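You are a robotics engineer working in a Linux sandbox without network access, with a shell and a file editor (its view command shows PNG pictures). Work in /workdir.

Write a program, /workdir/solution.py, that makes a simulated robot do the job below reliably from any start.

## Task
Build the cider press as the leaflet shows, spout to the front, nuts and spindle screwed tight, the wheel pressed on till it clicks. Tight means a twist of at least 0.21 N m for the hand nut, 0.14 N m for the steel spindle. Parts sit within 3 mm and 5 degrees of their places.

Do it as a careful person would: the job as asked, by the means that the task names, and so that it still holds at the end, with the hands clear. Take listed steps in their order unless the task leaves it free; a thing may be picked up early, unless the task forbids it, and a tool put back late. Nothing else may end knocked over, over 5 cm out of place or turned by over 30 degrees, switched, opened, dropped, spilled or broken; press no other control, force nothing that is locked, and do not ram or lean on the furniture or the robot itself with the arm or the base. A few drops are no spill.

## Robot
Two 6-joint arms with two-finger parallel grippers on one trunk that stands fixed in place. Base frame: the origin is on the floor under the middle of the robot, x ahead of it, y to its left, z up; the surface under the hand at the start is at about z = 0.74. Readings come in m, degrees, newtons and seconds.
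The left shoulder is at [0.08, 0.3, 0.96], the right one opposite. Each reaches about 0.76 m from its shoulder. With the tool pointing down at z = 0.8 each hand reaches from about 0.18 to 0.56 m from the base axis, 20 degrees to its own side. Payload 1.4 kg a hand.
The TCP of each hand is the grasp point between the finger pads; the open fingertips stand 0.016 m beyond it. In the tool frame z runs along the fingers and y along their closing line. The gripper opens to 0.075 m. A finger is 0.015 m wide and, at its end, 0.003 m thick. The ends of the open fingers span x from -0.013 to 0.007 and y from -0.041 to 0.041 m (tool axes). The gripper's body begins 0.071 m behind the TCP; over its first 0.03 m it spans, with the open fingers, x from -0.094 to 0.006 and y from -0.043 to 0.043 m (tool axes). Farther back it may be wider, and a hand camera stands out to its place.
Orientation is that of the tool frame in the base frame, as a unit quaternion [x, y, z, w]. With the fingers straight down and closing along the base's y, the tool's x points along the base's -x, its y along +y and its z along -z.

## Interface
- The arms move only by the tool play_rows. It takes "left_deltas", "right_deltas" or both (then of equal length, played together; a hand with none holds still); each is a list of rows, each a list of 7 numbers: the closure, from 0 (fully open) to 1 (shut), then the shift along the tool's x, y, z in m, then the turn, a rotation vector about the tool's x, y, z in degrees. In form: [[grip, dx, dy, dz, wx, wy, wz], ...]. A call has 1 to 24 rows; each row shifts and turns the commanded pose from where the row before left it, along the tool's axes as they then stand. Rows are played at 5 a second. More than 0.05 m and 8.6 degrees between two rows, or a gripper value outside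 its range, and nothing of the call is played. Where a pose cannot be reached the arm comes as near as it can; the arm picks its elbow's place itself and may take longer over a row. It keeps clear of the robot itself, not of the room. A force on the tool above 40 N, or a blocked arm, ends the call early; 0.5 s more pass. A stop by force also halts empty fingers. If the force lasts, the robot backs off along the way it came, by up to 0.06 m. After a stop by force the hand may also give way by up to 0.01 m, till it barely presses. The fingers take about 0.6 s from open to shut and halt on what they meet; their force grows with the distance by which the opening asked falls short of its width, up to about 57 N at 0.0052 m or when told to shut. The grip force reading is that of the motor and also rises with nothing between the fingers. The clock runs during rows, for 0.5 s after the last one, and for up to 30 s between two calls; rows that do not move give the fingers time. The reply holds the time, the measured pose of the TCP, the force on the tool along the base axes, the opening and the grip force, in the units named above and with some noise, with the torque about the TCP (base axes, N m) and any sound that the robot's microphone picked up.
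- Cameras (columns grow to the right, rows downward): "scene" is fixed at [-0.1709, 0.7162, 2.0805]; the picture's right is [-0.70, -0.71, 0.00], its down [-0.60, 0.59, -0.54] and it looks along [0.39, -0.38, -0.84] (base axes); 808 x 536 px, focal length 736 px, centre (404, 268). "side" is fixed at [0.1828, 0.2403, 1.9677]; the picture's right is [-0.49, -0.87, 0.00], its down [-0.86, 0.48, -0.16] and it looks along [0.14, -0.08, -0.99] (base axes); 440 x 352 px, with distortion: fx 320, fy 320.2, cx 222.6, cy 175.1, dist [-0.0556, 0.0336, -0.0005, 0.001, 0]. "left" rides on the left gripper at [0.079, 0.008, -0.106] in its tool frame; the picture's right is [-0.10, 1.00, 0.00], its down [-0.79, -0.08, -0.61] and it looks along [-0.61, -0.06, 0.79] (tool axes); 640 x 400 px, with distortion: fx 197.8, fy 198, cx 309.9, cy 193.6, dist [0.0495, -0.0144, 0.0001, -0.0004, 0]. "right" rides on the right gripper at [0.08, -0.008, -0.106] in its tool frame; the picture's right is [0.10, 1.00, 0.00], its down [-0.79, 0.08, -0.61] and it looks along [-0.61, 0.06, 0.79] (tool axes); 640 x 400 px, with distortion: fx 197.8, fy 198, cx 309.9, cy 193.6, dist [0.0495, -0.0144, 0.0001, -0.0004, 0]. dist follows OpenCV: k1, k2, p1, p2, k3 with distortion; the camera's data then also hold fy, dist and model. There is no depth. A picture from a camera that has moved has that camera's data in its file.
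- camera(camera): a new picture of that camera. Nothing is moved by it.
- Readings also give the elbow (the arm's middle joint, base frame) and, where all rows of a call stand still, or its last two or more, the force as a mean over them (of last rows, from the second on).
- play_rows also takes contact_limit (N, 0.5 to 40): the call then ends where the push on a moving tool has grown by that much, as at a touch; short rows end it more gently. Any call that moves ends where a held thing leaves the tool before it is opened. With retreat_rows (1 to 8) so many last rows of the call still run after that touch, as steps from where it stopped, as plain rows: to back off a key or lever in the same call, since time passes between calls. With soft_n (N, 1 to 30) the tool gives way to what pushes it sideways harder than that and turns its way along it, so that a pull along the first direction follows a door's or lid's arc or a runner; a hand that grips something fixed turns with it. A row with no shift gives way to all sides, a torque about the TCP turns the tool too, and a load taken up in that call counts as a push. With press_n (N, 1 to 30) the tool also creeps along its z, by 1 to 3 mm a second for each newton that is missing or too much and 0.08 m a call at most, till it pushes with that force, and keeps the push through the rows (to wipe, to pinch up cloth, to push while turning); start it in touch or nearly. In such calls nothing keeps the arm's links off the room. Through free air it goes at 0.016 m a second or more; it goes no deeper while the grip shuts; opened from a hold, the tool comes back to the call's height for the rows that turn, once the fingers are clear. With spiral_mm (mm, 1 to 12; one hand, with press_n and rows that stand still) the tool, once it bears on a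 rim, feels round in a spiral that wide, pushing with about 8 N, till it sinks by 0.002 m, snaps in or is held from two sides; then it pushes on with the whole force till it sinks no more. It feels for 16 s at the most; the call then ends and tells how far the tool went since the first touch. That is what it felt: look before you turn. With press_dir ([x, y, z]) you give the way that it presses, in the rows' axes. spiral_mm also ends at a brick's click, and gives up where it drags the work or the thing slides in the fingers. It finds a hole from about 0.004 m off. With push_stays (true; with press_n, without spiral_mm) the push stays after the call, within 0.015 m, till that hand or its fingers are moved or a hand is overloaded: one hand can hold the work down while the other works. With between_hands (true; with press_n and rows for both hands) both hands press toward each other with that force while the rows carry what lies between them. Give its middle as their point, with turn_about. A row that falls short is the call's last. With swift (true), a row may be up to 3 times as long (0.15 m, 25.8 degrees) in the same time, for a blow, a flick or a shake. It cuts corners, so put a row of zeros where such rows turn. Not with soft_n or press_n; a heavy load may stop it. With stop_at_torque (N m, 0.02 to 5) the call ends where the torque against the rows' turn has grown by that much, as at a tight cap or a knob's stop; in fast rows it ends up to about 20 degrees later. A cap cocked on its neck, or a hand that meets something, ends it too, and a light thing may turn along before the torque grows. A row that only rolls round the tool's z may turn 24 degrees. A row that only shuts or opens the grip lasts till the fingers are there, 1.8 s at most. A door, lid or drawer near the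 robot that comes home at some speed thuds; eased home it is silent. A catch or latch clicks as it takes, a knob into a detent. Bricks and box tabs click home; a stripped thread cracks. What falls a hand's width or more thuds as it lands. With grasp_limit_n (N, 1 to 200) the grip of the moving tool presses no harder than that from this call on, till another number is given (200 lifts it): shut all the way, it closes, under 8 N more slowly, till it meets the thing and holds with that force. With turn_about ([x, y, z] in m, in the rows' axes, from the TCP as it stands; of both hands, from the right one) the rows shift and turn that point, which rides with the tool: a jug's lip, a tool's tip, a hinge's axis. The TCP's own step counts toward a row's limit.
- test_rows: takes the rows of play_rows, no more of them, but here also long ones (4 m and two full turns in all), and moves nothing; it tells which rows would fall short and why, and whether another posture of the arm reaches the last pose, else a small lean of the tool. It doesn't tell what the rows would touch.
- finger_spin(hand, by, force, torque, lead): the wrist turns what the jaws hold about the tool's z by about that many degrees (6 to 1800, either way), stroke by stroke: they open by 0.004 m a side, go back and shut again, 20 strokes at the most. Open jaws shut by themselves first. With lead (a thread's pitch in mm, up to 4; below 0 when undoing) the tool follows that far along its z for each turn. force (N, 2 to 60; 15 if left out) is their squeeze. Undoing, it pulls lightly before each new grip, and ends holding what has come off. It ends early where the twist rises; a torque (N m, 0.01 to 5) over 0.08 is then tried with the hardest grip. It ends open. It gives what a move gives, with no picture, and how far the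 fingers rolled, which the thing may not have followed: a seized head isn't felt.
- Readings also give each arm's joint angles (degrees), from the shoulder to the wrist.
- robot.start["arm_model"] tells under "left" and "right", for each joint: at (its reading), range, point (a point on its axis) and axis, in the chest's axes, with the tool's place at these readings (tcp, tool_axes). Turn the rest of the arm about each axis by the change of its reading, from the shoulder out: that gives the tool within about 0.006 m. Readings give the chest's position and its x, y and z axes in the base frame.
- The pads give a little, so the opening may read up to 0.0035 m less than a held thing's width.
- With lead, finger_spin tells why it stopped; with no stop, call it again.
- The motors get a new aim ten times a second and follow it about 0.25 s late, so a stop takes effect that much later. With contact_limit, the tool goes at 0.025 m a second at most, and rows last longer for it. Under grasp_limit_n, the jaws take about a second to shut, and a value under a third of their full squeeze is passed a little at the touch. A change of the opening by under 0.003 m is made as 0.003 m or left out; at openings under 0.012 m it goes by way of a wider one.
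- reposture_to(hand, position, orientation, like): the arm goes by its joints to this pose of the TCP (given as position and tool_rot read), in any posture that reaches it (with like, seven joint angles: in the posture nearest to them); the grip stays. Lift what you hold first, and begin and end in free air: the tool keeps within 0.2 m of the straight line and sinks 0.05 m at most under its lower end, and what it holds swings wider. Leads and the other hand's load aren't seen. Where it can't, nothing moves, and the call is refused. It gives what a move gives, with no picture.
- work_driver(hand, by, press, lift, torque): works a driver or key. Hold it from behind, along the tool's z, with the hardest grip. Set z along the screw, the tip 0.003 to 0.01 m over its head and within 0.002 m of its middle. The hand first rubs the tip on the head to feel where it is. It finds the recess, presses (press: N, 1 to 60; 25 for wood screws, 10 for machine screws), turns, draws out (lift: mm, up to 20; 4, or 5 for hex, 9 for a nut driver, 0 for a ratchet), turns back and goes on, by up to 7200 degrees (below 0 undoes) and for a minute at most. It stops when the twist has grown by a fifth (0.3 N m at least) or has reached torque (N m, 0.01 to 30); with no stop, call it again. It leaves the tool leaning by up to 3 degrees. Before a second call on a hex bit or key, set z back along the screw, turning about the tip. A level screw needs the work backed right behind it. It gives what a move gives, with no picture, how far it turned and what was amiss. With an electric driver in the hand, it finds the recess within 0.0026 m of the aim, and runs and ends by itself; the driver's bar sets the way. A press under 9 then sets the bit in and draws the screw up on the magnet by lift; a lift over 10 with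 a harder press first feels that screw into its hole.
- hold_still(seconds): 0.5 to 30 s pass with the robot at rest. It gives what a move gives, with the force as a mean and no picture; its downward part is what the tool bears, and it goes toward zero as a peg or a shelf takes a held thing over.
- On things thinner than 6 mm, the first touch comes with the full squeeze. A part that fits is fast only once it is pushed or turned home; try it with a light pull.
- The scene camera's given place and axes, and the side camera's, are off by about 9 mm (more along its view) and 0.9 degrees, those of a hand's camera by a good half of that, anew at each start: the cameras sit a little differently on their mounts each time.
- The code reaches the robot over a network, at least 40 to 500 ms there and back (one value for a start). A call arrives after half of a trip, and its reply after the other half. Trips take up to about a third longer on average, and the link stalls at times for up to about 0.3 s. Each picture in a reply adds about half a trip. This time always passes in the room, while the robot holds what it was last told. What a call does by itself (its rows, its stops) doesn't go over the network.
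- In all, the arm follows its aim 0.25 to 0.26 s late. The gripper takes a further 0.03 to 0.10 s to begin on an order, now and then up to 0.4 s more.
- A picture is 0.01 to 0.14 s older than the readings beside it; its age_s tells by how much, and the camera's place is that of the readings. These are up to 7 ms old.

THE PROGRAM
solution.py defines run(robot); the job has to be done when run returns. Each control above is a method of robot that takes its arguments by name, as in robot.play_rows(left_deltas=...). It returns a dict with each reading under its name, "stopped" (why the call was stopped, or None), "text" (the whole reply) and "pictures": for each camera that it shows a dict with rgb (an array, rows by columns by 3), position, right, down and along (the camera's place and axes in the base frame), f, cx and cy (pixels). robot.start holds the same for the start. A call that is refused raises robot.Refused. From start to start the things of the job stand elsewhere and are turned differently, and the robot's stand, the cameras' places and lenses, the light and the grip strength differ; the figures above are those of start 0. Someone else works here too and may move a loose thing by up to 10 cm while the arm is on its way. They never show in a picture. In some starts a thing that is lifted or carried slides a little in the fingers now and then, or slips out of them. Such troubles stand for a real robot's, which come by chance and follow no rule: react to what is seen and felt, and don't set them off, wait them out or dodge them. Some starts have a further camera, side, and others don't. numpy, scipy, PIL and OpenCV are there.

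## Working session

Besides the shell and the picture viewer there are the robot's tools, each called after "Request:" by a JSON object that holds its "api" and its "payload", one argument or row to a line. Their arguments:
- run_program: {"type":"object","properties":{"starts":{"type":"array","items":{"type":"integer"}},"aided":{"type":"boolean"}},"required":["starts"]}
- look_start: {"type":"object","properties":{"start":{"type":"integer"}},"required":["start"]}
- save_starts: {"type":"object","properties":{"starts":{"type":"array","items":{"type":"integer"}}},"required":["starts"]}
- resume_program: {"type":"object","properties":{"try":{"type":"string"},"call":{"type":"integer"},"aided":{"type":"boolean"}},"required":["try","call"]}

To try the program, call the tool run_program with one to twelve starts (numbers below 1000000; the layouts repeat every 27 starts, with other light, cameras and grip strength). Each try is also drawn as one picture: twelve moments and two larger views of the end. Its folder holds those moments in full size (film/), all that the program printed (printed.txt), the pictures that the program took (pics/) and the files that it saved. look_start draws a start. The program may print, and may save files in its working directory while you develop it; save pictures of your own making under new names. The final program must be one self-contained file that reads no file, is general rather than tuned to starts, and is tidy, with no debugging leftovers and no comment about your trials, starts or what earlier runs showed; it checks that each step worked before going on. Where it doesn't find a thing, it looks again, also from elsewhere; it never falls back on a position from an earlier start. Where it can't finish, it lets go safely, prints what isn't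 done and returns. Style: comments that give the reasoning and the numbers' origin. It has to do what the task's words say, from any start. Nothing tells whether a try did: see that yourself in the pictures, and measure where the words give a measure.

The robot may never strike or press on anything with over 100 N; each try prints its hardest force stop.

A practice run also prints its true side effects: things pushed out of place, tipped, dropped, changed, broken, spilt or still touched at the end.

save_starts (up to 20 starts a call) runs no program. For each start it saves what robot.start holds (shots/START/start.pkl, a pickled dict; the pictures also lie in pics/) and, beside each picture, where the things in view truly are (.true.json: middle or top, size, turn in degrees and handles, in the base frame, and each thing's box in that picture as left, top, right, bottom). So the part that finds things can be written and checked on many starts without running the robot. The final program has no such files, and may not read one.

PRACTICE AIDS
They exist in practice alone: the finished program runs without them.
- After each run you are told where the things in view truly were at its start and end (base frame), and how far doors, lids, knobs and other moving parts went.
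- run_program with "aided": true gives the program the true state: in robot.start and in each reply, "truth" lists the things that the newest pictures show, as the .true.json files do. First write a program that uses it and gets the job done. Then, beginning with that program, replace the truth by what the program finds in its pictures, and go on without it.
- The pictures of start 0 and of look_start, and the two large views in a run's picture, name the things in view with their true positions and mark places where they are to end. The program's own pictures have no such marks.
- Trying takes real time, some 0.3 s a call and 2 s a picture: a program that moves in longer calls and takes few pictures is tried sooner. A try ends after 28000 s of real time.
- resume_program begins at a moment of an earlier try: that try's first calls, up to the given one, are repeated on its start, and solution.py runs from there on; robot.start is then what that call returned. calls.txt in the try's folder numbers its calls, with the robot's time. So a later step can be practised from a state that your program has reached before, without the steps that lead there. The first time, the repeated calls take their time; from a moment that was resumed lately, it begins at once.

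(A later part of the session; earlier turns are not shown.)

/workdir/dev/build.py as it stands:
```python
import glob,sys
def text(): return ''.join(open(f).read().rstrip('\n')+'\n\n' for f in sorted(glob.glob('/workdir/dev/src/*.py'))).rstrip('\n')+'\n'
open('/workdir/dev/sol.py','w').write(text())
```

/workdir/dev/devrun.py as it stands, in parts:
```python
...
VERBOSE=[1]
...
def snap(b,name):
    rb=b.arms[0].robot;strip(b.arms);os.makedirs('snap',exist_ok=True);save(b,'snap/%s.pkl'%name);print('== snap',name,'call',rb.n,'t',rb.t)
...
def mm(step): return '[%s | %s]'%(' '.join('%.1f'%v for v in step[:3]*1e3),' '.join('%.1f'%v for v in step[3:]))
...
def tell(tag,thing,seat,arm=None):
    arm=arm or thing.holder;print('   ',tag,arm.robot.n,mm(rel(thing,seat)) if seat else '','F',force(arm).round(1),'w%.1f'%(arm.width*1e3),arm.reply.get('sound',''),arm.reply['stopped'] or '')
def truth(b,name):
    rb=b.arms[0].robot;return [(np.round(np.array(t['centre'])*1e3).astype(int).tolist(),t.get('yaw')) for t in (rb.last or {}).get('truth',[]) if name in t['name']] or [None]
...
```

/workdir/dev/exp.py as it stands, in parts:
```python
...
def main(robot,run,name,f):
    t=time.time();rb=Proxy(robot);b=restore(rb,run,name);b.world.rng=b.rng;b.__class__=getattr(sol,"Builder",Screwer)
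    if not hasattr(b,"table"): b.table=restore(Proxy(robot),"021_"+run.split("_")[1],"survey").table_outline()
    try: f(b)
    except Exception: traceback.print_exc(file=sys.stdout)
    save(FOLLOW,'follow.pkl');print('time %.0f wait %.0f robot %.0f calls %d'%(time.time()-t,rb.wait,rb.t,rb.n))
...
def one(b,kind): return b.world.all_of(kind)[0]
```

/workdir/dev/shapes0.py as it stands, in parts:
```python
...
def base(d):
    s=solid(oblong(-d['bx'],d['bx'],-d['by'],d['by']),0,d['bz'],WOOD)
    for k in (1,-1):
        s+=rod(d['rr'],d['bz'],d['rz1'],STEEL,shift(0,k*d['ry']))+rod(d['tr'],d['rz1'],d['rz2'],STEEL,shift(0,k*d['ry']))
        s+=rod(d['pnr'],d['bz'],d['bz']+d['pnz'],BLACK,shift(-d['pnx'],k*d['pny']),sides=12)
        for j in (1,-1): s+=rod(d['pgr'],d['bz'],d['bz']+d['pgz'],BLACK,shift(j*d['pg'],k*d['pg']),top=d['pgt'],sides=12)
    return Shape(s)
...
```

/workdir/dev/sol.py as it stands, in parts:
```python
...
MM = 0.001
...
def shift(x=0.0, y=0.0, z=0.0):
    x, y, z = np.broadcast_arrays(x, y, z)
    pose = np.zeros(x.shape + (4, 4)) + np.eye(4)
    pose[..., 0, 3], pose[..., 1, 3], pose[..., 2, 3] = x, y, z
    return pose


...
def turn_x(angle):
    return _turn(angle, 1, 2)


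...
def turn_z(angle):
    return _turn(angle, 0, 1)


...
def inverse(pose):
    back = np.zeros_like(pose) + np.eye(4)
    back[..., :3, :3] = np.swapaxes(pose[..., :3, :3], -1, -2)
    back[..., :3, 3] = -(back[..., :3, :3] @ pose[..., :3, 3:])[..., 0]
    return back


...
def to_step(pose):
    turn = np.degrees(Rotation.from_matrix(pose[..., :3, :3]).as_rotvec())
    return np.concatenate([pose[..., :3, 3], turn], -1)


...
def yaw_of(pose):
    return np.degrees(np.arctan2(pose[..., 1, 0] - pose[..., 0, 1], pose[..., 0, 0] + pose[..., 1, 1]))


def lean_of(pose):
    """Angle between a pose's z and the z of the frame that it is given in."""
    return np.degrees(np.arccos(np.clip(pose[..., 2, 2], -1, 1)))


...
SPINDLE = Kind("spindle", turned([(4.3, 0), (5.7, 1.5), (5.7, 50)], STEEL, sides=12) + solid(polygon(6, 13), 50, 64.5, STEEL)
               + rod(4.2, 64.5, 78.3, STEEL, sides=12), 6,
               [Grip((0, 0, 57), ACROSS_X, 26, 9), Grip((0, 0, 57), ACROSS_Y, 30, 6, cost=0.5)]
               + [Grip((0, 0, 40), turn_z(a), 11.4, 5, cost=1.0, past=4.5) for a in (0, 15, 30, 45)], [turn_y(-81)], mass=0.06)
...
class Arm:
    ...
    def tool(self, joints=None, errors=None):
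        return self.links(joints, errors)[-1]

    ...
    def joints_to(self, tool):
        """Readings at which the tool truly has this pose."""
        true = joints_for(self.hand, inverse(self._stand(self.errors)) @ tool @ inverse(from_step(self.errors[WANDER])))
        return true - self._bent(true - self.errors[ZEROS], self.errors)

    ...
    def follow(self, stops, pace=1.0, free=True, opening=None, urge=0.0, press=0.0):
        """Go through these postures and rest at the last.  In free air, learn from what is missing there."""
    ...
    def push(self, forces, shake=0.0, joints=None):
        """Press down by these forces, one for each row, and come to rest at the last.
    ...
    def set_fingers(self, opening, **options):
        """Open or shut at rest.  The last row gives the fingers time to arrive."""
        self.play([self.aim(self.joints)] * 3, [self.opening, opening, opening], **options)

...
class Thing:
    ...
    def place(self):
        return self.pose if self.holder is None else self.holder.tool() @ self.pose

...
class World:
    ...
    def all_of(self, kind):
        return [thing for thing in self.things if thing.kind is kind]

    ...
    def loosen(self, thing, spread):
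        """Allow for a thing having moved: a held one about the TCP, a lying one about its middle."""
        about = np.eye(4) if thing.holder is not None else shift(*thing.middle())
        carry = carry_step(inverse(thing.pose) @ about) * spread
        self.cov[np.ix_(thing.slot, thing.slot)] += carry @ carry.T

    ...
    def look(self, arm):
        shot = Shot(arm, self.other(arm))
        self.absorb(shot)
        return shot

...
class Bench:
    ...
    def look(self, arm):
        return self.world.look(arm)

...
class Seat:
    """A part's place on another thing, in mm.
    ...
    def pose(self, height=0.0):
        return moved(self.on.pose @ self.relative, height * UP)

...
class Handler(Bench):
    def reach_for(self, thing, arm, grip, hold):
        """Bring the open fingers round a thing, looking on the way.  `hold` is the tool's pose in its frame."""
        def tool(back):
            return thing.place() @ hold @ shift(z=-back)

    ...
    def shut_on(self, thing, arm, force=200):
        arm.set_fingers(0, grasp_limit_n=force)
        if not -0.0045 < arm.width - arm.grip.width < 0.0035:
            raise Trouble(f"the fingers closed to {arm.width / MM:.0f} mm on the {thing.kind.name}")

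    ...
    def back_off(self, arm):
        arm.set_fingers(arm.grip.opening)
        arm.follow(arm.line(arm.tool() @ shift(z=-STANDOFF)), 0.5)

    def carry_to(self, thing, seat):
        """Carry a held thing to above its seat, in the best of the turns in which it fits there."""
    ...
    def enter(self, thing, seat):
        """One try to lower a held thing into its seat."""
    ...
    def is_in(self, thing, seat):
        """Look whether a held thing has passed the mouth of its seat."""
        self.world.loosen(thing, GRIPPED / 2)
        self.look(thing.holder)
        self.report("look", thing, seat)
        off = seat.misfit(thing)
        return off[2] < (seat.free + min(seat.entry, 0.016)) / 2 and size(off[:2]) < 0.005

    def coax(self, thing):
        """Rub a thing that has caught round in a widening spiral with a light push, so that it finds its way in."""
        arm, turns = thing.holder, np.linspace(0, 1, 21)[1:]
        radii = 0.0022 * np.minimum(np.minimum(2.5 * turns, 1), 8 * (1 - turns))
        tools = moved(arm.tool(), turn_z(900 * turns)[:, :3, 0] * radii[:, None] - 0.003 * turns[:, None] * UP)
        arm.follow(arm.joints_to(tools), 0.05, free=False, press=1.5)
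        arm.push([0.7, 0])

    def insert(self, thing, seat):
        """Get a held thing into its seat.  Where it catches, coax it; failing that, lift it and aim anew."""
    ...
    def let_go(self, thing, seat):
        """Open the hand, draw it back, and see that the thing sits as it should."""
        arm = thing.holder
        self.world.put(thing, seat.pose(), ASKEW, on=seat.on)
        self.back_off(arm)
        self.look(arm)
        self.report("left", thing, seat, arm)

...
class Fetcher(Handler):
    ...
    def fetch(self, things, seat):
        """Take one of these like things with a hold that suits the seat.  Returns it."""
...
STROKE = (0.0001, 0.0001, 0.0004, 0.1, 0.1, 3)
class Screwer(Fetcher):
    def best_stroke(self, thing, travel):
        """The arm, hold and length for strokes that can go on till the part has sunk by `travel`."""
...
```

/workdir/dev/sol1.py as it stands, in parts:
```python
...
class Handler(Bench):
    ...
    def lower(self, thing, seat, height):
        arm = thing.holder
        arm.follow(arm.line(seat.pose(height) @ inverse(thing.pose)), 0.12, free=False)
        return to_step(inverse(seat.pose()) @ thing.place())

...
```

View /workdir/start0/pics/000_scene.png

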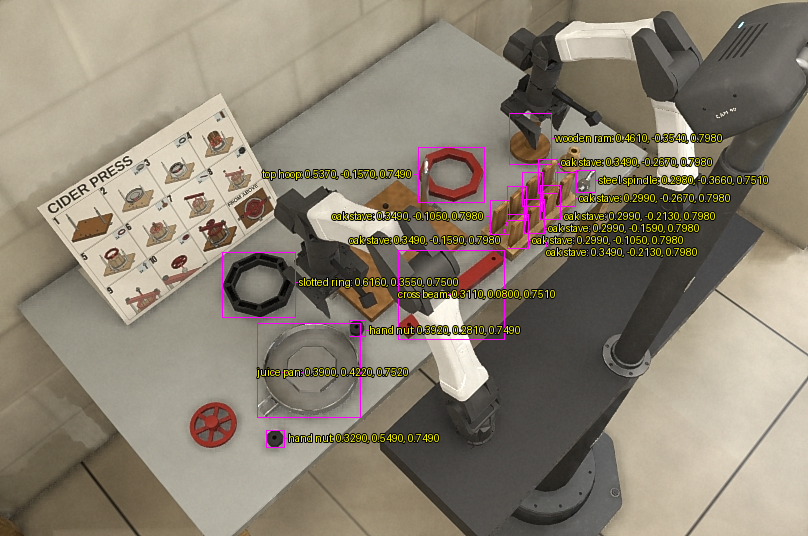

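```bash
cd /workdir; cat > solution.py <<'EOF'
import sys; sys.path.insert(0,'/workdir/dev')
from exp import *
def f(b):
    w=b.world;VERBOSE[0]=1;base=b.base;th=one(b,SPINDLE);arm=th.holder
    seat=Seat(SPINDLE,base,shift(0,0,167),20.5,.7,0,True)
    seat.relative=seat.relative@turn_z(yaw_of(inverse(seat.pose())@th.place()))
    arm.push([1,2,2,2,2,2],.5);b.is_in(th,seat);print(truth(b,'spindle'))
    arm.push([1,0,0]);b.let_go(th,seat);th.seated=True;print(truth(b,'spindle'));snap(b,'sp_on')
    def z(): return (inverse(base.pose)@th.pose)[2,3]/MM
    pitch=.003
    def arc(start,end):
        yaws=np.linspace(start,end,2+int(abs(end-start)/7))[1:]
        return arm.joints_to(th.pose@turn_z(-yaws)@shift(z=-pitch*yaws/360*(end>start))@hold)
    arm,hold,length=b.best_stroke(th,.018);print(arm.hand,length,lean_of(hold@turn_x(180)))
    b.reach_for(th,arm,SPINDLE.grips[0],hold);print('z',z(),truth(b,'spindle'))
    for stroke in range(40):
        near=z()<152.5
        if near: snap(b,'sp_near%d'%stroke)
        b.shut_on(th,arm,25);tw=[]
        for start,end in itertools.pairwise(np.linspace(0,length,1+(round(length/7.5) if near else 1))):
            arm.follow(arc(start,end),free=False,press=1.5*(stroke<3));tw.append(arm.reply[arm.hand+'_torque'][2])
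            if near: tell('turn %d %.1f %.2f'%(stroke,end,tw[-1]),th,None,arm)
            if tw[-1]>.32: break
        arm.set_fingers(arm.grip.opening)
        th.pose=th.pose@turn_z(-end)@shift(z=-pitch*end/360)
        if tw[-1]>.32: break
        th.pose=th.pose@turn_z(length)
        arm.follow(arc(length,0));w.loosen(th,np.array(STROKE)*[1,1,2,1,1,1]);b.look(arm);print('stroke',stroke,'z %.1f'%z(),np.round(tw,2),truth(b,'spindle'),arm.reply.get('sound'))
    b.back_off(arm);b.look(arm);print(truth(b,'spindle'),z());snap(b,'spindle')
def run(robot): main(robot,'031_start0','sp_coaxed',f)
EOF
cd dev; python build.py
```

```text
(no output)
```

Request:
{"api": "resume_program", "payload": {
  "try": "031_start0",
  "call": 1082,
  "aided": true
}}

```text
start 0: the program ran to its end; ended at 2456 s after 243 calls; force stops 0; side effects: none; picture: runs/032_start0/film.png
truly, at the start (base frame, m): juice pan middle [0.39, 0.422, 0.752], turned -180.0 degrees; slotted ring middle [0.616, 0.355, 0.75], turned 120.0 degrees; oak stave middle [0.299, -0.105, 0.798], turned -90.0 degrees; oak stave middle [0.299, -0.159, 0.798], turned -90.0 degrees; oak stave middle [0.299, -0.213, 0.798], turned -90.0 degrees; oak stave middle [0.299, -0.267, 0.798], turned -90.0 degrees; oak stave middle [0.349, -0.105, 0.798], turned -90.0 degrees; oak stave middle [0.349, -0.159, 0.798], turned -90.0 degrees; oak stave middle [0.349, -0.213, 0.798], turned -90.0 degrees; oak stave middle [0.349, -0.267, 0.798], turned -90.0 degrees; top hoop middle [0.537, -0.157, 0.749], turned 26.0 degrees; wooden ram middle [0.461, -0.354, 0.798], turned 89.0 degrees; cross beam middle [0.311, 0.08, 0.751], turned -94.0 degrees; hand nut middle [0.329, 0.549, 0.749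], turned -113.0 degrees; hand nut middle [0.392, 0.281, 0.749], turned -89.0 degrees; steel spindle middle [0.298, -0.366, 0.751], turned -77.0 degrees
truly, at the end (base frame, m): juice pan middle [0.48, 0.101, 0.774], turned -90.0 degrees; slotted ring middle [0.497, 0.101, 0.776], turned 90.0 degrees; oak stave middle [0.539, 0.143, 0.82], turned -45.0 degrees; oak stave middle [0.454, 0.058, 0.82], turned -45.0 degrees; oak stave middle [0.539, 0.058, 0.82], turned -135.0 degrees; oak stave middle [0.497, 0.041, 0.82], turned 180.0 degrees; oak stave middle [0.557, 0.101, 0.82], turned -90.0 degrees; oak stave middle [0.497, 0.161, 0.82], turned 0.0 degrees; oak stave middle [0.437, 0.1, 0.82], turned -90.0 degrees; oak stave middle [0.454, 0.143, 0.82], turned -135.0 degrees; top hoop middle [0.496, 0.1, 0.867], turned 0.0 degrees; wooden ram middle [0.496, 0.1, 0.832], turned 165.0 degrees; cross beam middle [0.494, 0.1, 0.916], turned 90.0 degrees; hand nut middle [0.495, -0.022, 0.936], turned 138.0 degrees; hand nut middle [0.495, 0.222, 0.936], turned -114.0 degrees; steel spindle middle [0.494, 0.1, 0.93], turned -135.0 degrees
76  F [ 0.4 -0.9  1.2] w25.3  
    turn 32 45.0 0.01 1277  F [ 0.2 -0.1 -0.4] w25.3  
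    turn 32 52.5 0.05 1278  F [-1.2 -0.7 -0.1] w25.3  
    turn 32 60.0 0.03 1279  F [-0.9 -1.3  1. ] w25.3  
  #1282 l cam 0.5mm 0.14° (0.2s) bas85/129
stroke 32 z 151.7 [ 0.02  0.03  0.03 -0.06  0.02  0.01  0.05  0.03] [([494, 100, 931], 40.0)] None
== snap sp_near33 call 1282 t 2377.5
    turn 33 7.5 0.02 1284  F [ 0.  -0.1  0.8] w25.3  
    turn 33 15.0 0.03 1285  F [0.3 0.9 0. ] w25.3  
    turn 33 22.5 0.01 1286  F [0.4 0.8 0.6] w25.3  
    turn 33 30.0 0.03 1287  F [-0.3 -0.2  0.5] w25.3  
    turn 33 37.5 -0.02 1288  F [ 1.2 -1.6  0.8] w25.3  
    turn 33 45.0 0.03 1289  F [-0.5 -0.5  0.3] w25.3  
    turn 33 52.5 0.04 1290  F [-0.3  0.2 -0.6] w25.3  
    turn 33 60.0 0.02 1291  F [-1.7 -0.3  0.9] w25.3  
  #1294 l cam 0.1mm 0.07° (0.2s) bas84/125
stroke 33 z 151.4 [ 0.02  0.03  0.01  0.03 -0.02  0.03  0.04  0.02] [([494, 100, 930], -17.0)] None
== snap sp_near34 call 1294 t 2400.0
    turn 34 7.5 0.02 1296  F [0.2 0.4 1.2] w25.3  
    turn 34 15.0 0.00 1297  F [0.1 0.  1.3] w25.3  
    turn 34 22.5 -0.01 1298  F [-1.1 -0.3  1.2] w25.3  
    turn 34 30.0 0.01 1299  F [-0.5 -0.4  0.2] w25.3  
    turn 34 37.5 0.02 1300  F [-0.7  0.7 -0.3] w25.3  
    turn 34 45.0 0.03 1301  F [ 0.4 -0.3  0.3] w25.3  
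    turn 34 52.5 0.05 1302  F [-1.3 -0.8 -0.4] w25.3  
    turn 34 60.0 0.04 1303  F [-0.6 -0.8 -0.2] w25.3  
  #1306 l cam 0.4mm 0.15° (0.2s) bas86/126
stroke 34 z 151.1 [ 0.02  0.   -0.01  0.01  0.02  0.03  0.05  0.04] [([494, 100, 930], -76.0)] None
== snap sp_near35 call 1306 t 2422.6
    turn 35 7.5 0.02 1308  F [-1.6  0.6 -0.2] w25.4  
    turn 35 15.0 -0.02 1309  F [-0.1 -0.8  0.1] w25.3  
    turn 35 22.5 0.03 1310  F [-0.2  1.3  1. ] w25.3  
    turn 35 30.0 0.02 1311  F [ 0.8 -0.3  1.3] w25.3  
    turn 35 37.5 0.05 1312  F [0.2 0.  1. ] w25.3  
    turn 35 45.0 0.12 1313  F [ 0.4 -0.7 -0.1] w25.3  
    turn 35 52.5 0.18 1314  F [-1.5 -1.2 -0.5] w25.4  
    turn 35 60.0 0.23 1315  F [-0.4 -1.1  1.1] w25.4  
  #1318 l cam 0.7mm 0.08° (0.2s) bas86/121
stroke 35 z 150.6 [ 0.02 -0.02  0.03  0.02  0.05  0.12  0.18  0.23] [([494, 100, 930], -132.0)] None
== snap sp_near36 call 1318 t 2444.7
    turn 36 7.5 0.19 1320  F [-0.7  0.8 -0.4] w25.4  
    turn 36 15.0 0.67 1321  F [ 0.7 -0.9  2.2] w26.2  
  #1325 l cam 0.9mm 0.17° (0.2s) bas84/125
[([494, 100, 930], -135.0)] 150.32794909646384
== snap spindle call 1325 t 2455.7
time 566 wait 555 robot 2456 calls 1325
```

```bash
cd /workdir; grep -v "turn\|cam " runs/032_start0/printed.txt | head -70; tail -25 runs/032_start0/calls.txt
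```

```text
    look 1084 [-0.6 1.2 -0.0 | -0.4 0.9 -0.0] F [ 1.6 -0.5 -1.5] w28.6  
[([493, 99, 944], -135.0)]
    left 1088 [-0.8 1.0 -5.0 | 0.4 0.3 -0.1] F [-0.3 -0.4 -0.1] w41.8  
[([494, 100, 940], -135.0)]
== snap sp_on call 1088 t 1963.6
left 60.0 35.999999999999986
z 161.73866315686612 [([494, 100, 940], -135.0)]
stroke 0 z 161.4 [0.] [([494, 100, 939], 165.0)] None
stroke 1 z 161.1 [-0.01] [([494, 100, 939], 105.0)] None
stroke 2 z 160.9 [0.02] [([494, 100, 939], 45.0)] None
stroke 3 z 160.4 [0.] [([494, 100, 939], -15.0)] None
stroke 4 z 160.1 [-0.02] [([494, 100, 938], -75.0)] None
stroke 5 z 159.8 [0.06] [([494, 100, 938], -136.0)] None
stroke 6 z 159.5 [0.] [([494, 100, 938], 164.0)] None
stroke 7 z 159.1 [0.04] [([494, 100, 938], 104.0)] None
stroke 8 z 159.0 [0.04] [([494, 100, 937], 44.0)] None
stroke 9 z 158.6 [-0.04] [([494, 100, 937], -15.0)] None
stroke 10 z 158.3 [-0.03] [([494, 100, 937], -76.0)] None
stroke 11 z 158.0 [0.04] [([494, 100, 936], -137.0)] None
stroke 12 z 157.8 [0.02] [([494, 100, 936], 164.0)] None
stroke 13 z 157.4 [0.] [([494, 100, 936], 104.0)] None
stroke 14 z 157.0 [0.03] [([494, 100, 936], 43.0)] None
stroke 15 z 156.8 [0.02] [([494, 100, 935], -17.0)] None
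stroke 16 z 156.5 [0.06] [([494, 100, 935], -76.0)] None
stroke 17 z 156.2 [0.05] [([494, 100, 935], -136.0)] None
stroke 18 z 155.8 [-0.01] [([494, 100, 934], 164.0)] None
stroke 19 z 155.5 [0.03] [([494, 100, 934], 103.0)] None
stroke 20 z 155.2 [-0.01] [([494, 100, 934], 42.0)] None
stroke 21 z 154.8 [-0.01] [([494, 100, 934], -18.0)] None
stroke 22 z 154.6 [-0.02] [([494, 100, 933], -78.0)] None
stroke 23 z 154.4 [-0.03] [([494, 100, 933], -138.0)] None
stroke 24 z 154.1 [0.04] [([494, 100, 933], 162.0)] None
stroke 25 z 153.7 [0.04] [([494, 100, 933], 101.0)] None
stroke 26 z 153.4 [-0.01] [([494, 100, 932], 41.0)] None
stroke 27 z 153.2 [0.06] [([494, 100, 932], -20.0)] None
stroke 28 z 152.9 [0.02] [([494, 100, 932], -80.0)] None
stroke 29 z 152.6 [0.04] [([494, 100, 931], -140.0)] None
stroke 30 z 152.3 [0.04] [([494, 100, 931], 159.0)] None
== snap sp_near31 call 1258 t 2332.1
stroke 31 z 152.1 [ 0.01  0.02  0.01 -0.04  0.01  0.01  0.01  0.04] [([494, 100, 931], 100.0)] None
== snap sp_near32 call 1270 t 2354.6
stroke 32 z 151.7 [ 0.02  0.03  0.03 -0.06  0.02  0.01  0.05  0.03] [([494, 100, 931], 40.0)] None
== snap sp_near33 call 1282 t 2377.5
stroke 33 z 151.4 [ 0.02  0.03  0.01  0.03 -0.02  0.03  0.04  0.02] [([494, 100, 930], -17.0)] None
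== snap sp_near34 call 1294 t 2400.0
stroke 34 z 151.1 [ 0.02  0.   -0.01  0.01  0.02  0.03  0.05  0.04] [([494, 100, 930], -76.0)] None
== snap sp_near35 call 1306 t 2422.6
stroke 35 z 150.6 [ 0.02 -0.02  0.03  0.02  0.05  0.12  0.18  0.23] [([494, 100, 930], -132.0)] None
== snap sp_near36 call 1318 t 2444.7
[([494, 100, 930], -135.0)] 150.32794909646384
== snap spindle call 1325 t 2455.7
time 566 wait 555 robot 2456 calls 1325
1301 2414.0 s play_rows
1302 2415.9 s play_rows
1303 2417.7 s play_rows
1304 2419.2 s play_rows
1305 2422.6 s play_rows
1306 2422.8 s camera
1307 2425.3 s play_rows
1308 2427.0 s play_rows
1309 2428.8 s play_rows
1310 2430.7 s play_rows
1311 2432.5 s play_rows
1312 2434.4 s play_rows
1313 2436.3 s play_rows
1314 2438.2 s play_rows
1315 2440.0 s play_rows
1316 2441.4 s play_rows
1317 2444.7 s play_rows
1318 2444.8 s camera
1319 2447.4 s play_rows
1320 2449.1 s play_rows
1321 2450.9 s play_rows
1322 2452.4 s play_rows
1323 2453.6 s play_rows
1324 2455.7 s play_rows
1325 2455.8 s camera
```

View /workdir/runs/032_start0/film.png

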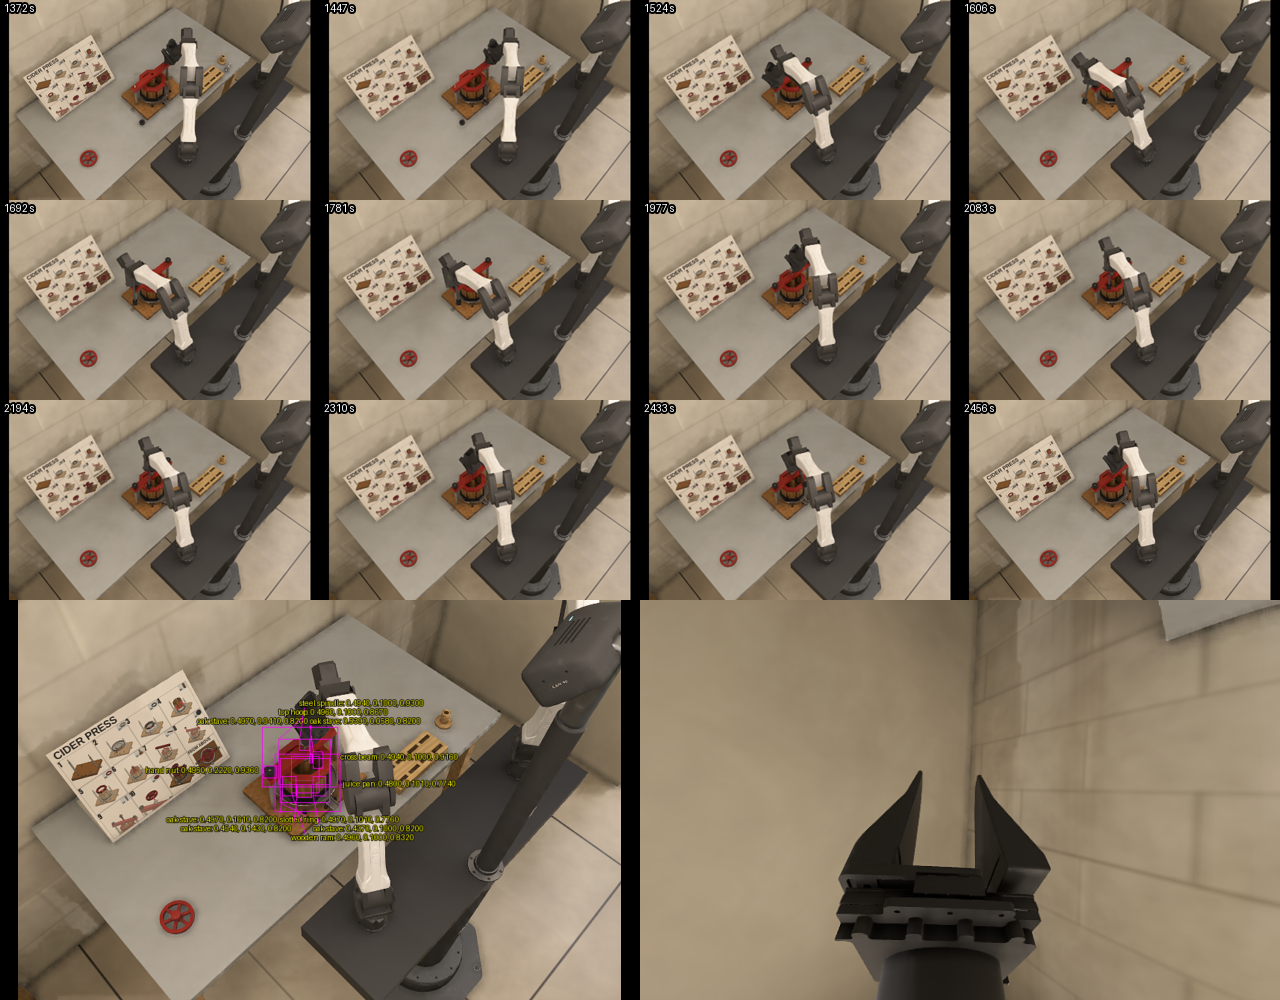

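```bash
cd /workdir
ls -la tmp | head -60; ls shots | head -40
```

```text
total 106592
drwxr-xr-x 2 agent agent      4096 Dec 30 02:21 .
drwxr-xr-x 9 agent agent      4096 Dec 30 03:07 ..
-rw-r--r-- 1 agent agent    591411 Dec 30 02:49 a.png
-rw-r--r-- 1 agent agent   1490072 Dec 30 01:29 b.png
-rw-r--r-- 1 agent agent      2047 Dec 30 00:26 e.txt
-rw-r--r-- 1 agent agent 107028211 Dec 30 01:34 fit2.pkl
-rw-r--r-- 1 agent agent      1887 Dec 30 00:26 o.txt
-rw-r--r-- 1 agent agent     19328 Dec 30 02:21 r18.npy
0
1
10
11
12
13
14
15
16
17
18
19
2
20
21
22
23
24
25
26
3
4
5
6
7
8
9
```

```bash
cd /workdir; rm tmp/fit2.pkl; cat > tmp/leaf.py <<'EOF'
import cv2,json,glob,numpy as np,sys
# find hand pictures looking most at the leaflet (behind the base), by the amount of near-white paper
best=[]
for f in glob.glob('/workdir/runs/00[5-7]_start0/pics/*.png')+glob.glob('/workdir/runs/021*/pics/*.png'):
    if 'scene' in f or 'side' in f: continue
    im=cv2.imread(f);g=im.min(2);best.append(((g>np.percentile(im,60)*1.12).mean(),f))
best.sort(reverse=True);print(best[:8])
EOF
python tmp/leaf.py; python - <<'EOF'
import cv2,numpy as np
im=cv2.imread('/workdir/shots/0/pics/000_scene.png')
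src=np.float32([[38,207],[220,94],[295,205],[126,325]]);dst=np.float32([[0,0],[1200,0],[1200,850],[0,850]])
cv2.imwrite('/workdir/tmp/a.png',cv2.warpPerspective(im,cv2.getPerspectiveTransform(src,dst),(1200,850),flags=cv2.INTER_CUBIC))
EOF
```

```text
[(np.float64(0.30210546875), '/workdir/runs/021_start8/pics/029_left.png'), (np.float64(0.2998828125), '/workdir/runs/021_start8/pics/034_left.png'), (np.float64(0.2926796875), '/workdir/runs/021_start25/pics/057_right.png'), (np.float64(0.28678125), '/workdir/runs/021_start11/pics/057_right.png'), (np.float64(0.26787890625), '/workdir/runs/021_start8/pics/026_left.png'), (np.float64(0.26668359375), '/workdir/runs/021_start8/pics/006_left.png'), (np.float64(0.266234375), '/workdir/runs/021_start8/pics/031_left.png'), (np.float64(0.26223828125), '/workdir/runs/021_start11/pics/054_right.png')]
```

View /workdir/tmp/a.png

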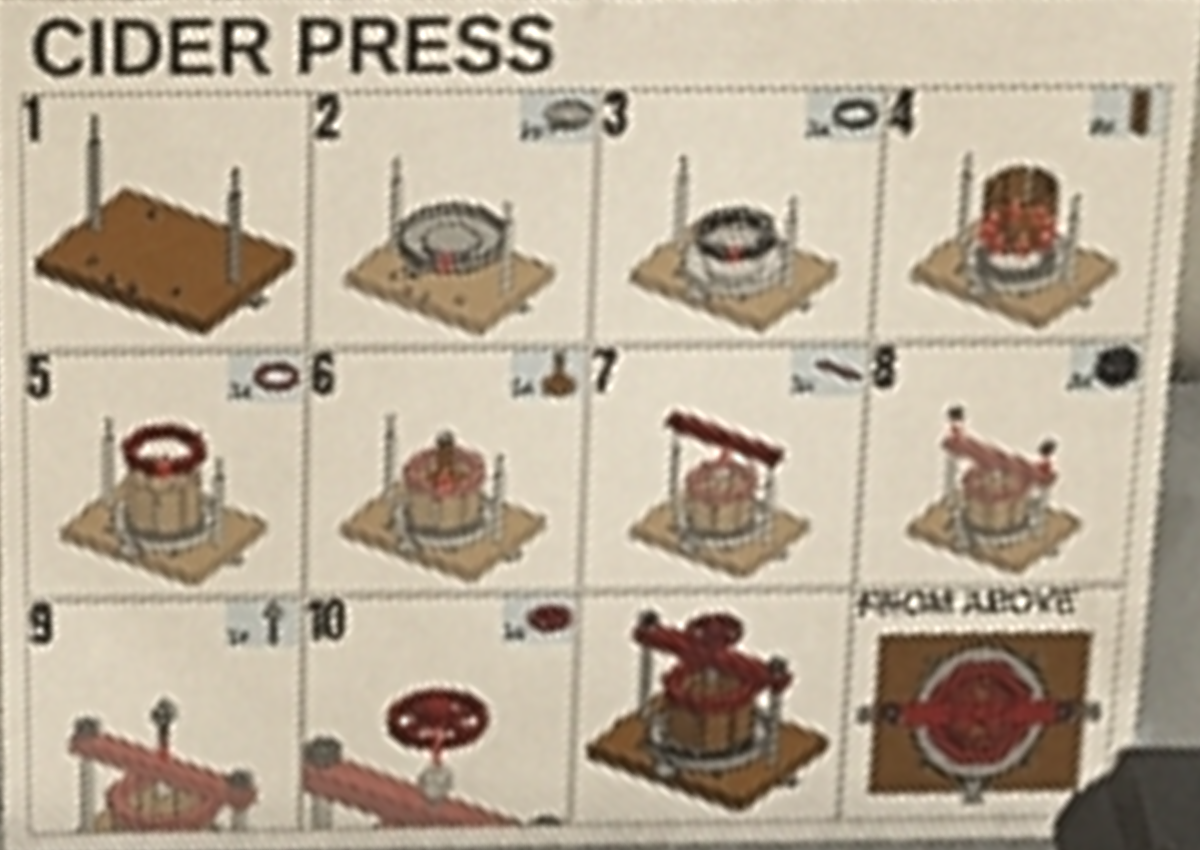

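```bash
cd /workdir; cat > solution.py <<'EOF'
import sys; sys.path.insert(0,'/workdir/dev')
from exp import *
def f(b):
    w=b.world;VERBOSE[0]=1;base=b.base;sp=one(b,SPINDLE)
    seat=Seat(WHEEL,sp,shift(0,0,64.5),14,.8,6,True)
    th=b.fetch(w.all_of(WHEEL),seat);arm=th.holder;print('held',mm(to_step(th.pose)),arm.width);b.carry_to(th,seat);snap(b,'wh_above');print('tilt',lean_of(arm.tool()@turn_x(180)),arm.joints)
    b.enter(th,seat);b.is_in(th,seat);snap(b,'wh_in')
    b.coax(th);b.is_in(th,seat);snap(b,'wh_coaxed');print(arm.reply['text'])
    j=arm.joints
    for F in (2,4,7,10,13,16,20,24,28):
        arm.push([F-1.5,F,F,F],0,j);tell('push %d'%F,th,seat);print([l for l in arm.reply['text'].split('\n') if 'click' in l.lower() or 'sound' in l.lower()],[k for k in arm.reply if not k.startswith(('left','right'))])
        b.is_in(th,seat)
    arm.push([15,8,3,0,0]);b.is_in(th,seat);b.let_go(th,seat);snap(b,'wheel')
    print([ (t['name'],t['centre']) for t in arm.robot.last['truth']])
def run(robot): main(robot,'032_start0','spindle',f)
EOF
```

```text
(no output)
```

Request:
{"api": "resume_program", "payload": {
  "try": "032_start0",
  "call": 1325,
  "aided": true
}}

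```text
start 0: the program ran to its end; ended at 2535 s after 57 calls; force stops 0; side effects: none; picture: runs/033_start0/film.png
truly, at the start (base frame, m): juice pan middle [0.39, 0.422, 0.752], turned -180.0 degrees; slotted ring middle [0.616, 0.355, 0.75], turned 120.0 degrees; oak stave middle [0.299, -0.105, 0.798], turned -90.0 degrees; oak stave middle [0.299, -0.159, 0.798], turned -90.0 degrees; oak stave middle [0.299, -0.213, 0.798], turned -90.0 degrees; oak stave middle [0.299, -0.267, 0.798], turned -90.0 degrees; oak stave middle [0.349, -0.105, 0.798], turned -90.0 degrees; oak stave middle [0.349, -0.159, 0.798], turned -90.0 degrees; oak stave middle [0.349, -0.213, 0.798], turned -90.0 degrees; oak stave middle [0.349, -0.267, 0.798], turned -90.0 degrees; top hoop middle [0.537, -0.157, 0.749], turned 26.0 degrees; wooden ram middle [0.461, -0.354, 0.798], turned 89.0 degrees; cross beam middle [0.311, 0.08, 0.751], turned -94.0 degrees; hand nut middle [0.329, 0.549, 0.749], turned -113.0 degrees; hand nut middle [0.392, 0.281, 0.749], turned -89.0 degrees; steel spindle middle [0.298, -0.366, 0.751], turned -77.0 degrees
truly, at the end (base frame, m): juice pan middle [0.48, 0.101, 0.774], turned -90.0 degrees; slotted ring middle [0.497, 0.101, 0.776], turned 90.0 degrees; oak stave middle [0.539, 0.143, 0.82], turned -45.0 degrees; oak stave middle [0.454, 0.058, 0.82], turned -45.0 degrees; oak stave middle [0.539, 0.058, 0.82], turned -135.0 degrees; oak stave middle [0.497, 0.041, 0.82], turned 180.0 degrees; oak stave middle [0.557, 0.101, 0.82], turned -90.0 degrees; oak stave middle [0.497, 0.161, 0.82], turned 0.0 degrees; oak stave middle [0.437, 0.1, 0.82], turned -90.0 degrees; oak stave middle [0.454, 0.143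, 0.82], turned -135.0 degrees; top hoop middle [0.496, 0.1, 0.867], turned 0.0 degrees; wooden ram middle [0.496, 0.1, 0.832], turned 165.0 degrees; cross beam middle [0.494, 0.1, 0.916], turned 90.0 degrees; hand nut middle [0.495, -0.022, 0.936], turned 138.0 degrees; hand nut middle [0.495, 0.222, 0.936], turned -114.0 degrees; steel spindle middle [0.494, 0.1, 0.93], turned -135.0 degrees
[-3.0 0.1 2.2 | -0.4 -0.9 -0.1] F [ 1.1 -1.1  9.5] w24.6  
[] ['stopped', 'text', 't', 'chest position', 'chest axes', 'truth', 'pictures']
  #1369 l cam 0.7mm 0.26° (0.3s) bas81/43 whe*96/81
    look 1369 [-2.1 -0.3 3.1 | -0.6 -1.2 -0.0] F [ 1.1 -1.1  9.5] w24.6  
    push 16 1370 [-3.7 -1.0 1.4 | -0.5 -0.9 -0.2] F [ 1.3 -0.7 12.6] w24.6  
[] ['stopped', 'text', 't', 'chest position', 'chest axes', 'truth', 'pictures']
  #1371 l cam 1.2mm 0.36° (0.3s) bas76/47 sta30/20 whe*96/80
    look 1371 [-2.2 -0.3 2.7 | -0.6 -1.2 -0.1] F [ 1.3 -0.7 12.6] w24.6  
    push 20 1372 [-2.9 0.1 1.5 | -0.4 -1.0 -0.2] F [ 0.7 -0.9 15.7] w24.6  
[] ['stopped', 'text', 't', 'chest position', 'chest axes', 'truth', 'pictures']
  #1373 l cam 0.7mm 0.27° (0.3s) bas88/18 whe*96/76
    look 1373 [-2.2 -0.3 2.5 | -0.6 -1.2 -0.2] F [ 0.7 -0.9 15.7] w24.6  
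    push 24 1374 [-3.3 0.5 -0.8 | -0.3 -0.8 -0.1] F [ 1.2 -1.6 19.8] w24.6  
[] ['stopped', 'text', 't', 'chest position', 'chest axes', 'heard', 'truth', 'pictures']
  #1375 l cam 0.4mm 0.23° (0.3s) bas0/23 sta13/22 sta37/8 bea8/163 hoo38/94 rin29/31 ram19/41 whe*98/70 cup22/27 nut10/46 nut25/131
    look 1375 [-3.0 1.1 -1.0 | -0.0 -1.0 0.1] F [ 1.2 -1.6 19.8] w24.6  
    push 28 1376 [-3.3 1.7 -6.0 | 0.2 -0.4 0.1] F [ 1.2 -1.7 22.7] w24.6  
[] ['stopped', 'text', 't', 'chest position', 'chest axes', 'truth', 'pictures']
  #1377 l cam 0.6mm 0.22° (0.3s) bas0/38 rac4/47 sta13/23 bea4/167 hoo27/104 rin23/30 ram12/40 whe*98/61 cup0/30 nut8/47 nut12/132 pan10/10
    look 1377 [-3.9 1.9 -6.8 | 0.5 -0.5 0.0] F [ 1.2 -1.7 22.7] w24.6  
  #1379 l cam 2.9mm 0.89° (0.3s) bas100/17 whe*97/80
    look 1379 [-1.8 -0.7 2.0 | -0.1 -1.8 -0.2] F [-0.9  0.1  3.7] w24.6  
  #1382 l cam 0.3mm 0.15° (0.2s) bas93/44
    left 1382 [-2.0 -0.5 2.2 | 0.2 -1.6 -0.0] F [ 0.4 -0.2  0.3] w39.7  
== snap wheel call 1382 t 2534.5
[('juice pan', [0.48, 0.101, 0.774]), ('slotted ring', [0.497, 0.101, 0.776]), ('oak stave', [0.539, 0.143, 0.82]), ('oak stave', [0.454, 0.058, 0.82]), ('oak stave', [0.539, 0.058, 0.82]), ('oak stave', [0.497, 0.041, 0.82]), ('oak stave', [0.557, 0.101, 0.82]), ('oak stave', [0.497, 0.161, 0.82]), ('oak stave', [0.437, 0.1, 0.82]), ('oak stave', [0.454, 0.143, 0.82]), ('top hoop', [0.496, 0.1, 0.867]), ('wooden ram', [0.496, 0.1, 0.832]), ('cross beam', [0.494, 0.1, 0.916]), ('hand nut', [0.495, -0.022, 0.936]), ('hand nut', [0.495, 0.222, 0.936]), ('steel spindle', [0.494, 0.1, 0.93])]
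time 111 wait 102 robot 2534 calls 1382
```

```bash
cd /workdir; cat runs/033_start0/printed.txt | cut -c1-260 | head -90
```

```text
fetch wheel direct 0.8
  #1329 l cam 0.6mm 0.18° (0.1s) 
  #1334 l cam 0.2mm 0.06° (0.1s) 
  #1336 l cam 0.9mm 0.10° (0.1s) 
  #1341 l cam 0.4mm 0.07° (0.1s) whe*99/102
held [11.3 0.1 22.7 | 37.5 -139.9 -11.8] 0.0246
== snap wh_above call 1344 t 2490.4
tilt 34.296573092688035 [-23.99  23.34  74.28  47.6    1.6   -2.42]
  #1345 l cam 1.4mm 0.13° (0.2s) bas83/37 whe*100/89
  #1348 l cam 0.4mm 0.11° (0.2s) bas92/38 whe*97/87
  #1350 l cam 0.1mm 0.06° (0.2s) bas89/37 whe*100/87
  #1352 l cam 0.6mm 0.02° (0.2s) bas89/39 whe*97/89
    hover 1352 [-0.8 0.2 19.3 | -0.3 -0.4 -0.0] F [ 0.4 -0.3 -1.2] w24.6  
    down 1353 [-0.7 -0.1 14.7 | -0.1 0.1 -0.1] F [ 1.5  0.  -0.6] w24.6  
    down 1354 [-1.3 0.5 6.5 | -0.0 0.1 0.0] F [ 1.7 -0.7 -1.3] w24.6  
  #1355 l cam 0.5mm 0.10° (0.2s) bas89/39 whe*92/78
    look 1355 [-1.6 -0.0 6.1 | -0.0 0.0 -0.1] F [ 1.7 -0.7 -1.3] w24.6  
== snap wh_in call 1355 t 2502.7
  #1359 l cam 0.5mm 0.12° (0.2s) bas89/39 whe*94/78
    look 1359 [-1.9 -0.3 4.1 | -0.3 -0.2 -0.0] F [ 0.6 -1.1 -0.7] w24.6  
== snap wh_coaxed call 1359 t 2510.9
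t: 2510.9
left_position: [0.492, 0.1011, 0.9865]
left_tool_rot: [0.187, 0.934, -0.082, 0.293]
left_force: [0.6, -1.1, -0.7]
left_torque: [0.05, -0.03, 0.0]
left_width: 0.0246
left_finger_force: 56.6
left_joint angles: [24.0, 22.3, 0.0, 80.6, 41.7, 88.3, 1.8]
left_elbow: [0.17, 0.251, 1.2041]
right_position: [0.2807, -0.5819, 1.1444]
right_tool_rot: [0.4, 0.819, -0.183, 0.37]
right_force: [-0.6, 0.5, 0.2]
right_torque: [-0.04, 0.01, -0.01]
right_width: 0.0418
right_finger_force: 0.1
right_joint angles: [-51.7, -8.3, 0.0, 85.0, 54.6, 90.4, 0.1]
right_elbow: [0.049, -0.2861, 1.2209]
left joints allow a turn about the tool's z of: [120.0, -120.0]
chest position: [-0.0001, -0.0001, 0.96]
chest axes: [[1.0, 0.0, 0.0], [0.0, 1.0, 0.0], [0.0, 0.0, 1.0]]
    push 2 1360 [-1.8 0.8 3.7 | -0.2 -0.1 0.1] F [ 0.5 -0.2  0.4] w24.6  
[] ['stopped', 'text', 't', 'chest position', 'chest axes', 'truth', 'pictures']
  #1361 l cam 0.7mm 0.16° (0.2s) bas85/41 whe*98/77
    look 1361 [-2.0 -0.2 4.0 | -0.3 -0.2 -0.0] F [ 0.5 -0.2  0.4] w24.6  
    push 4 1362 [-2.6 -0.7 3.5 | -0.2 -0.1 -0.2] F [ 1.5 -0.4  2.3] w24.6  
[] ['stopped', 'text', 't', 'chest position', 'chest axes', 'truth', 'pictures']
  #1363 l cam 0.4mm 0.15° (0.2s) bas83/42 whe*97/76
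    look 1363 [-2.1 -0.3 3.9 | -0.3 -0.2 -0.1] F [ 1.5 -0.4  2.3] w24.6  
    push 7 1364 [-2.7 -0.1 2.8 | -0.1 -0.1 -0.1] F [ 1.2 -1.2  3.9] w24.6  
[] ['stopped', 'text', 't', 'chest position', 'chest axes', 'truth', 'pictures']
  #1365 l cam 0.4mm 0.11° (0.3s) bas90/41 whe*98/75
    look 1365 [-2.1 -0.3 3.4 | -0.6 -1.0 -0.1] F [ 1.2 -1.2  3.9] w24.6  
    push 10 1366 [-2.0 0.3 2.3 | -0.6 -0.9 -0.0] F [ 1.1 -0.9  8.2] w24.6  
[] ['stopped', 'text', 't', 'chest position', 'chest axes', 'truth', 'pictures']
  #1367 l cam 0.7mm 0.14° (0.2s) bas85/42 whe*100/80
    look 1367 [-1.9 -0.3 3.1 | -0.7 -1.1 -0.1] F [ 1.1 -0.9  8.2] w24.6  
    push 13 1368 [-3.0 0.1 2.2 | -0.4 -0.9 -0.1] F [ 1.1 -1.1  9.5] w24.6  
[] ['stopped', 'text', 't', 'chest position', 'chest axes', 'truth', 'pictures']
  #1369 l cam 0.7mm 0.26° (0.3s) bas81/43 whe*96/81
    look 1369 [-2.1 -0.3 3.1 | -0.6 -1.2 -0.0] F [ 1.1 -1.1  9.5] w24.6  
    push 16 1370 [-3.7 -1.0 1.4 | -0.5 -0.9 -0.2] F [ 1.3 -0.7 12.6] w24.6  
[] ['stopped', 'text', 't', 'chest position', 'chest axes', 'truth', 'pictures']
  #1371 l cam 1.2mm 0.36° (0.3s) bas76/47 sta30/20 whe*96/80
    look 1371 [-2.2 -0.3 2.7 | -0.6 -1.2 -0.1] F [ 1.3 -0.7 12.6] w24.6  
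    push 20 1372 [-2.9 0.1 1.5 | -0.4 -1.0 -0.2] F [ 0.7 -0.9 15.7] w24.6  
[] ['stopped', 'text', 't', 'chest position', 'chest axes', 'truth', 'pictures']
  #1373 l cam 0.7mm 0.27° (0.3s) bas88/18 whe*96/76
    look 1373 [-2.2 -0.3 2.5 | -0.6 -1.2 -0.2] F [ 0.7 -0.9 15.7] w24.6  
    push 24 1374 [-3.3 0.5 -0.8 | -0.3 -0.8 -0.1] F [ 1.2 -1.6 19.8] w24.6  
[] ['stopped', 'text', 't', 'chest position', 'chest axes', 'heard', 'truth', 'pictures']
  #1375 l cam 0.4mm 0.23° (0.3s) bas0/23 sta13/22 sta37/8 bea8/163 hoo38/94 rin29/31 ram19/41 whe*98/70 cup22/27 nut10/46 nut25/131
    look 1375 [-3.0 1.1 -1.0 | -0.0 -1.0 0.1] F [ 1.2 -1.6 19.8] w24.6  
    push 28 1376 [-3.3 1.7 -6.0 | 0.2 -0.4 0.1] F [ 1.2 -1.7 22.7] w24.6  
[] ['stopped', 'text', 't', 'chest position', 'chest axes', 'truth', 'pictures']
  #1377 l cam 0.6mm 0.22° (0.3s) bas0/38 rac4/47 sta13/23 bea4/167 hoo27/104 rin23/30 ram12/40 whe*98/61 cup0/30 nut8/47 nut12/132 pan10/10
    look 1377 [-3.9 1.9 -6.8 | 0.5 -0.5 0.0] F [ 1.2 -1.7 22.7] w24.6  
  #1379 l cam 2.9mm 0.89° (0.3s) bas100/17 whe*97/80
    look 1379 [-1.8 -0.7 2.0 | -0.1 -1.8 -0.2] F [-0.9  0.1  3.7] w24.6  
  #1382 l cam 0.3mm 0.15° (0.2s) bas93/44
    left 1382 [-2.0 -0.5 2.2 | 0.2 -1.6 -0.0] F [ 0.4 -0.2  0.3] w39.7  
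== snap wheel call 1382 t 2534.5
[('juice pan', [0.48, 0.101, 0.774]), ('slotted ring', [0.497, 0.101, 0.776]), ('oak stave', [0.539, 0.143, 0.82]), ('oak stave', [0.454, 0.058, 0.82]), ('oak stave', [0.539, 0.058, 0.82]), ('oak stave', [0.497, 0.041, 0.82]), ('oak stave', [0.557, 0.101, 0.82
time 111 wait 102 robot 2534 calls 1382
```

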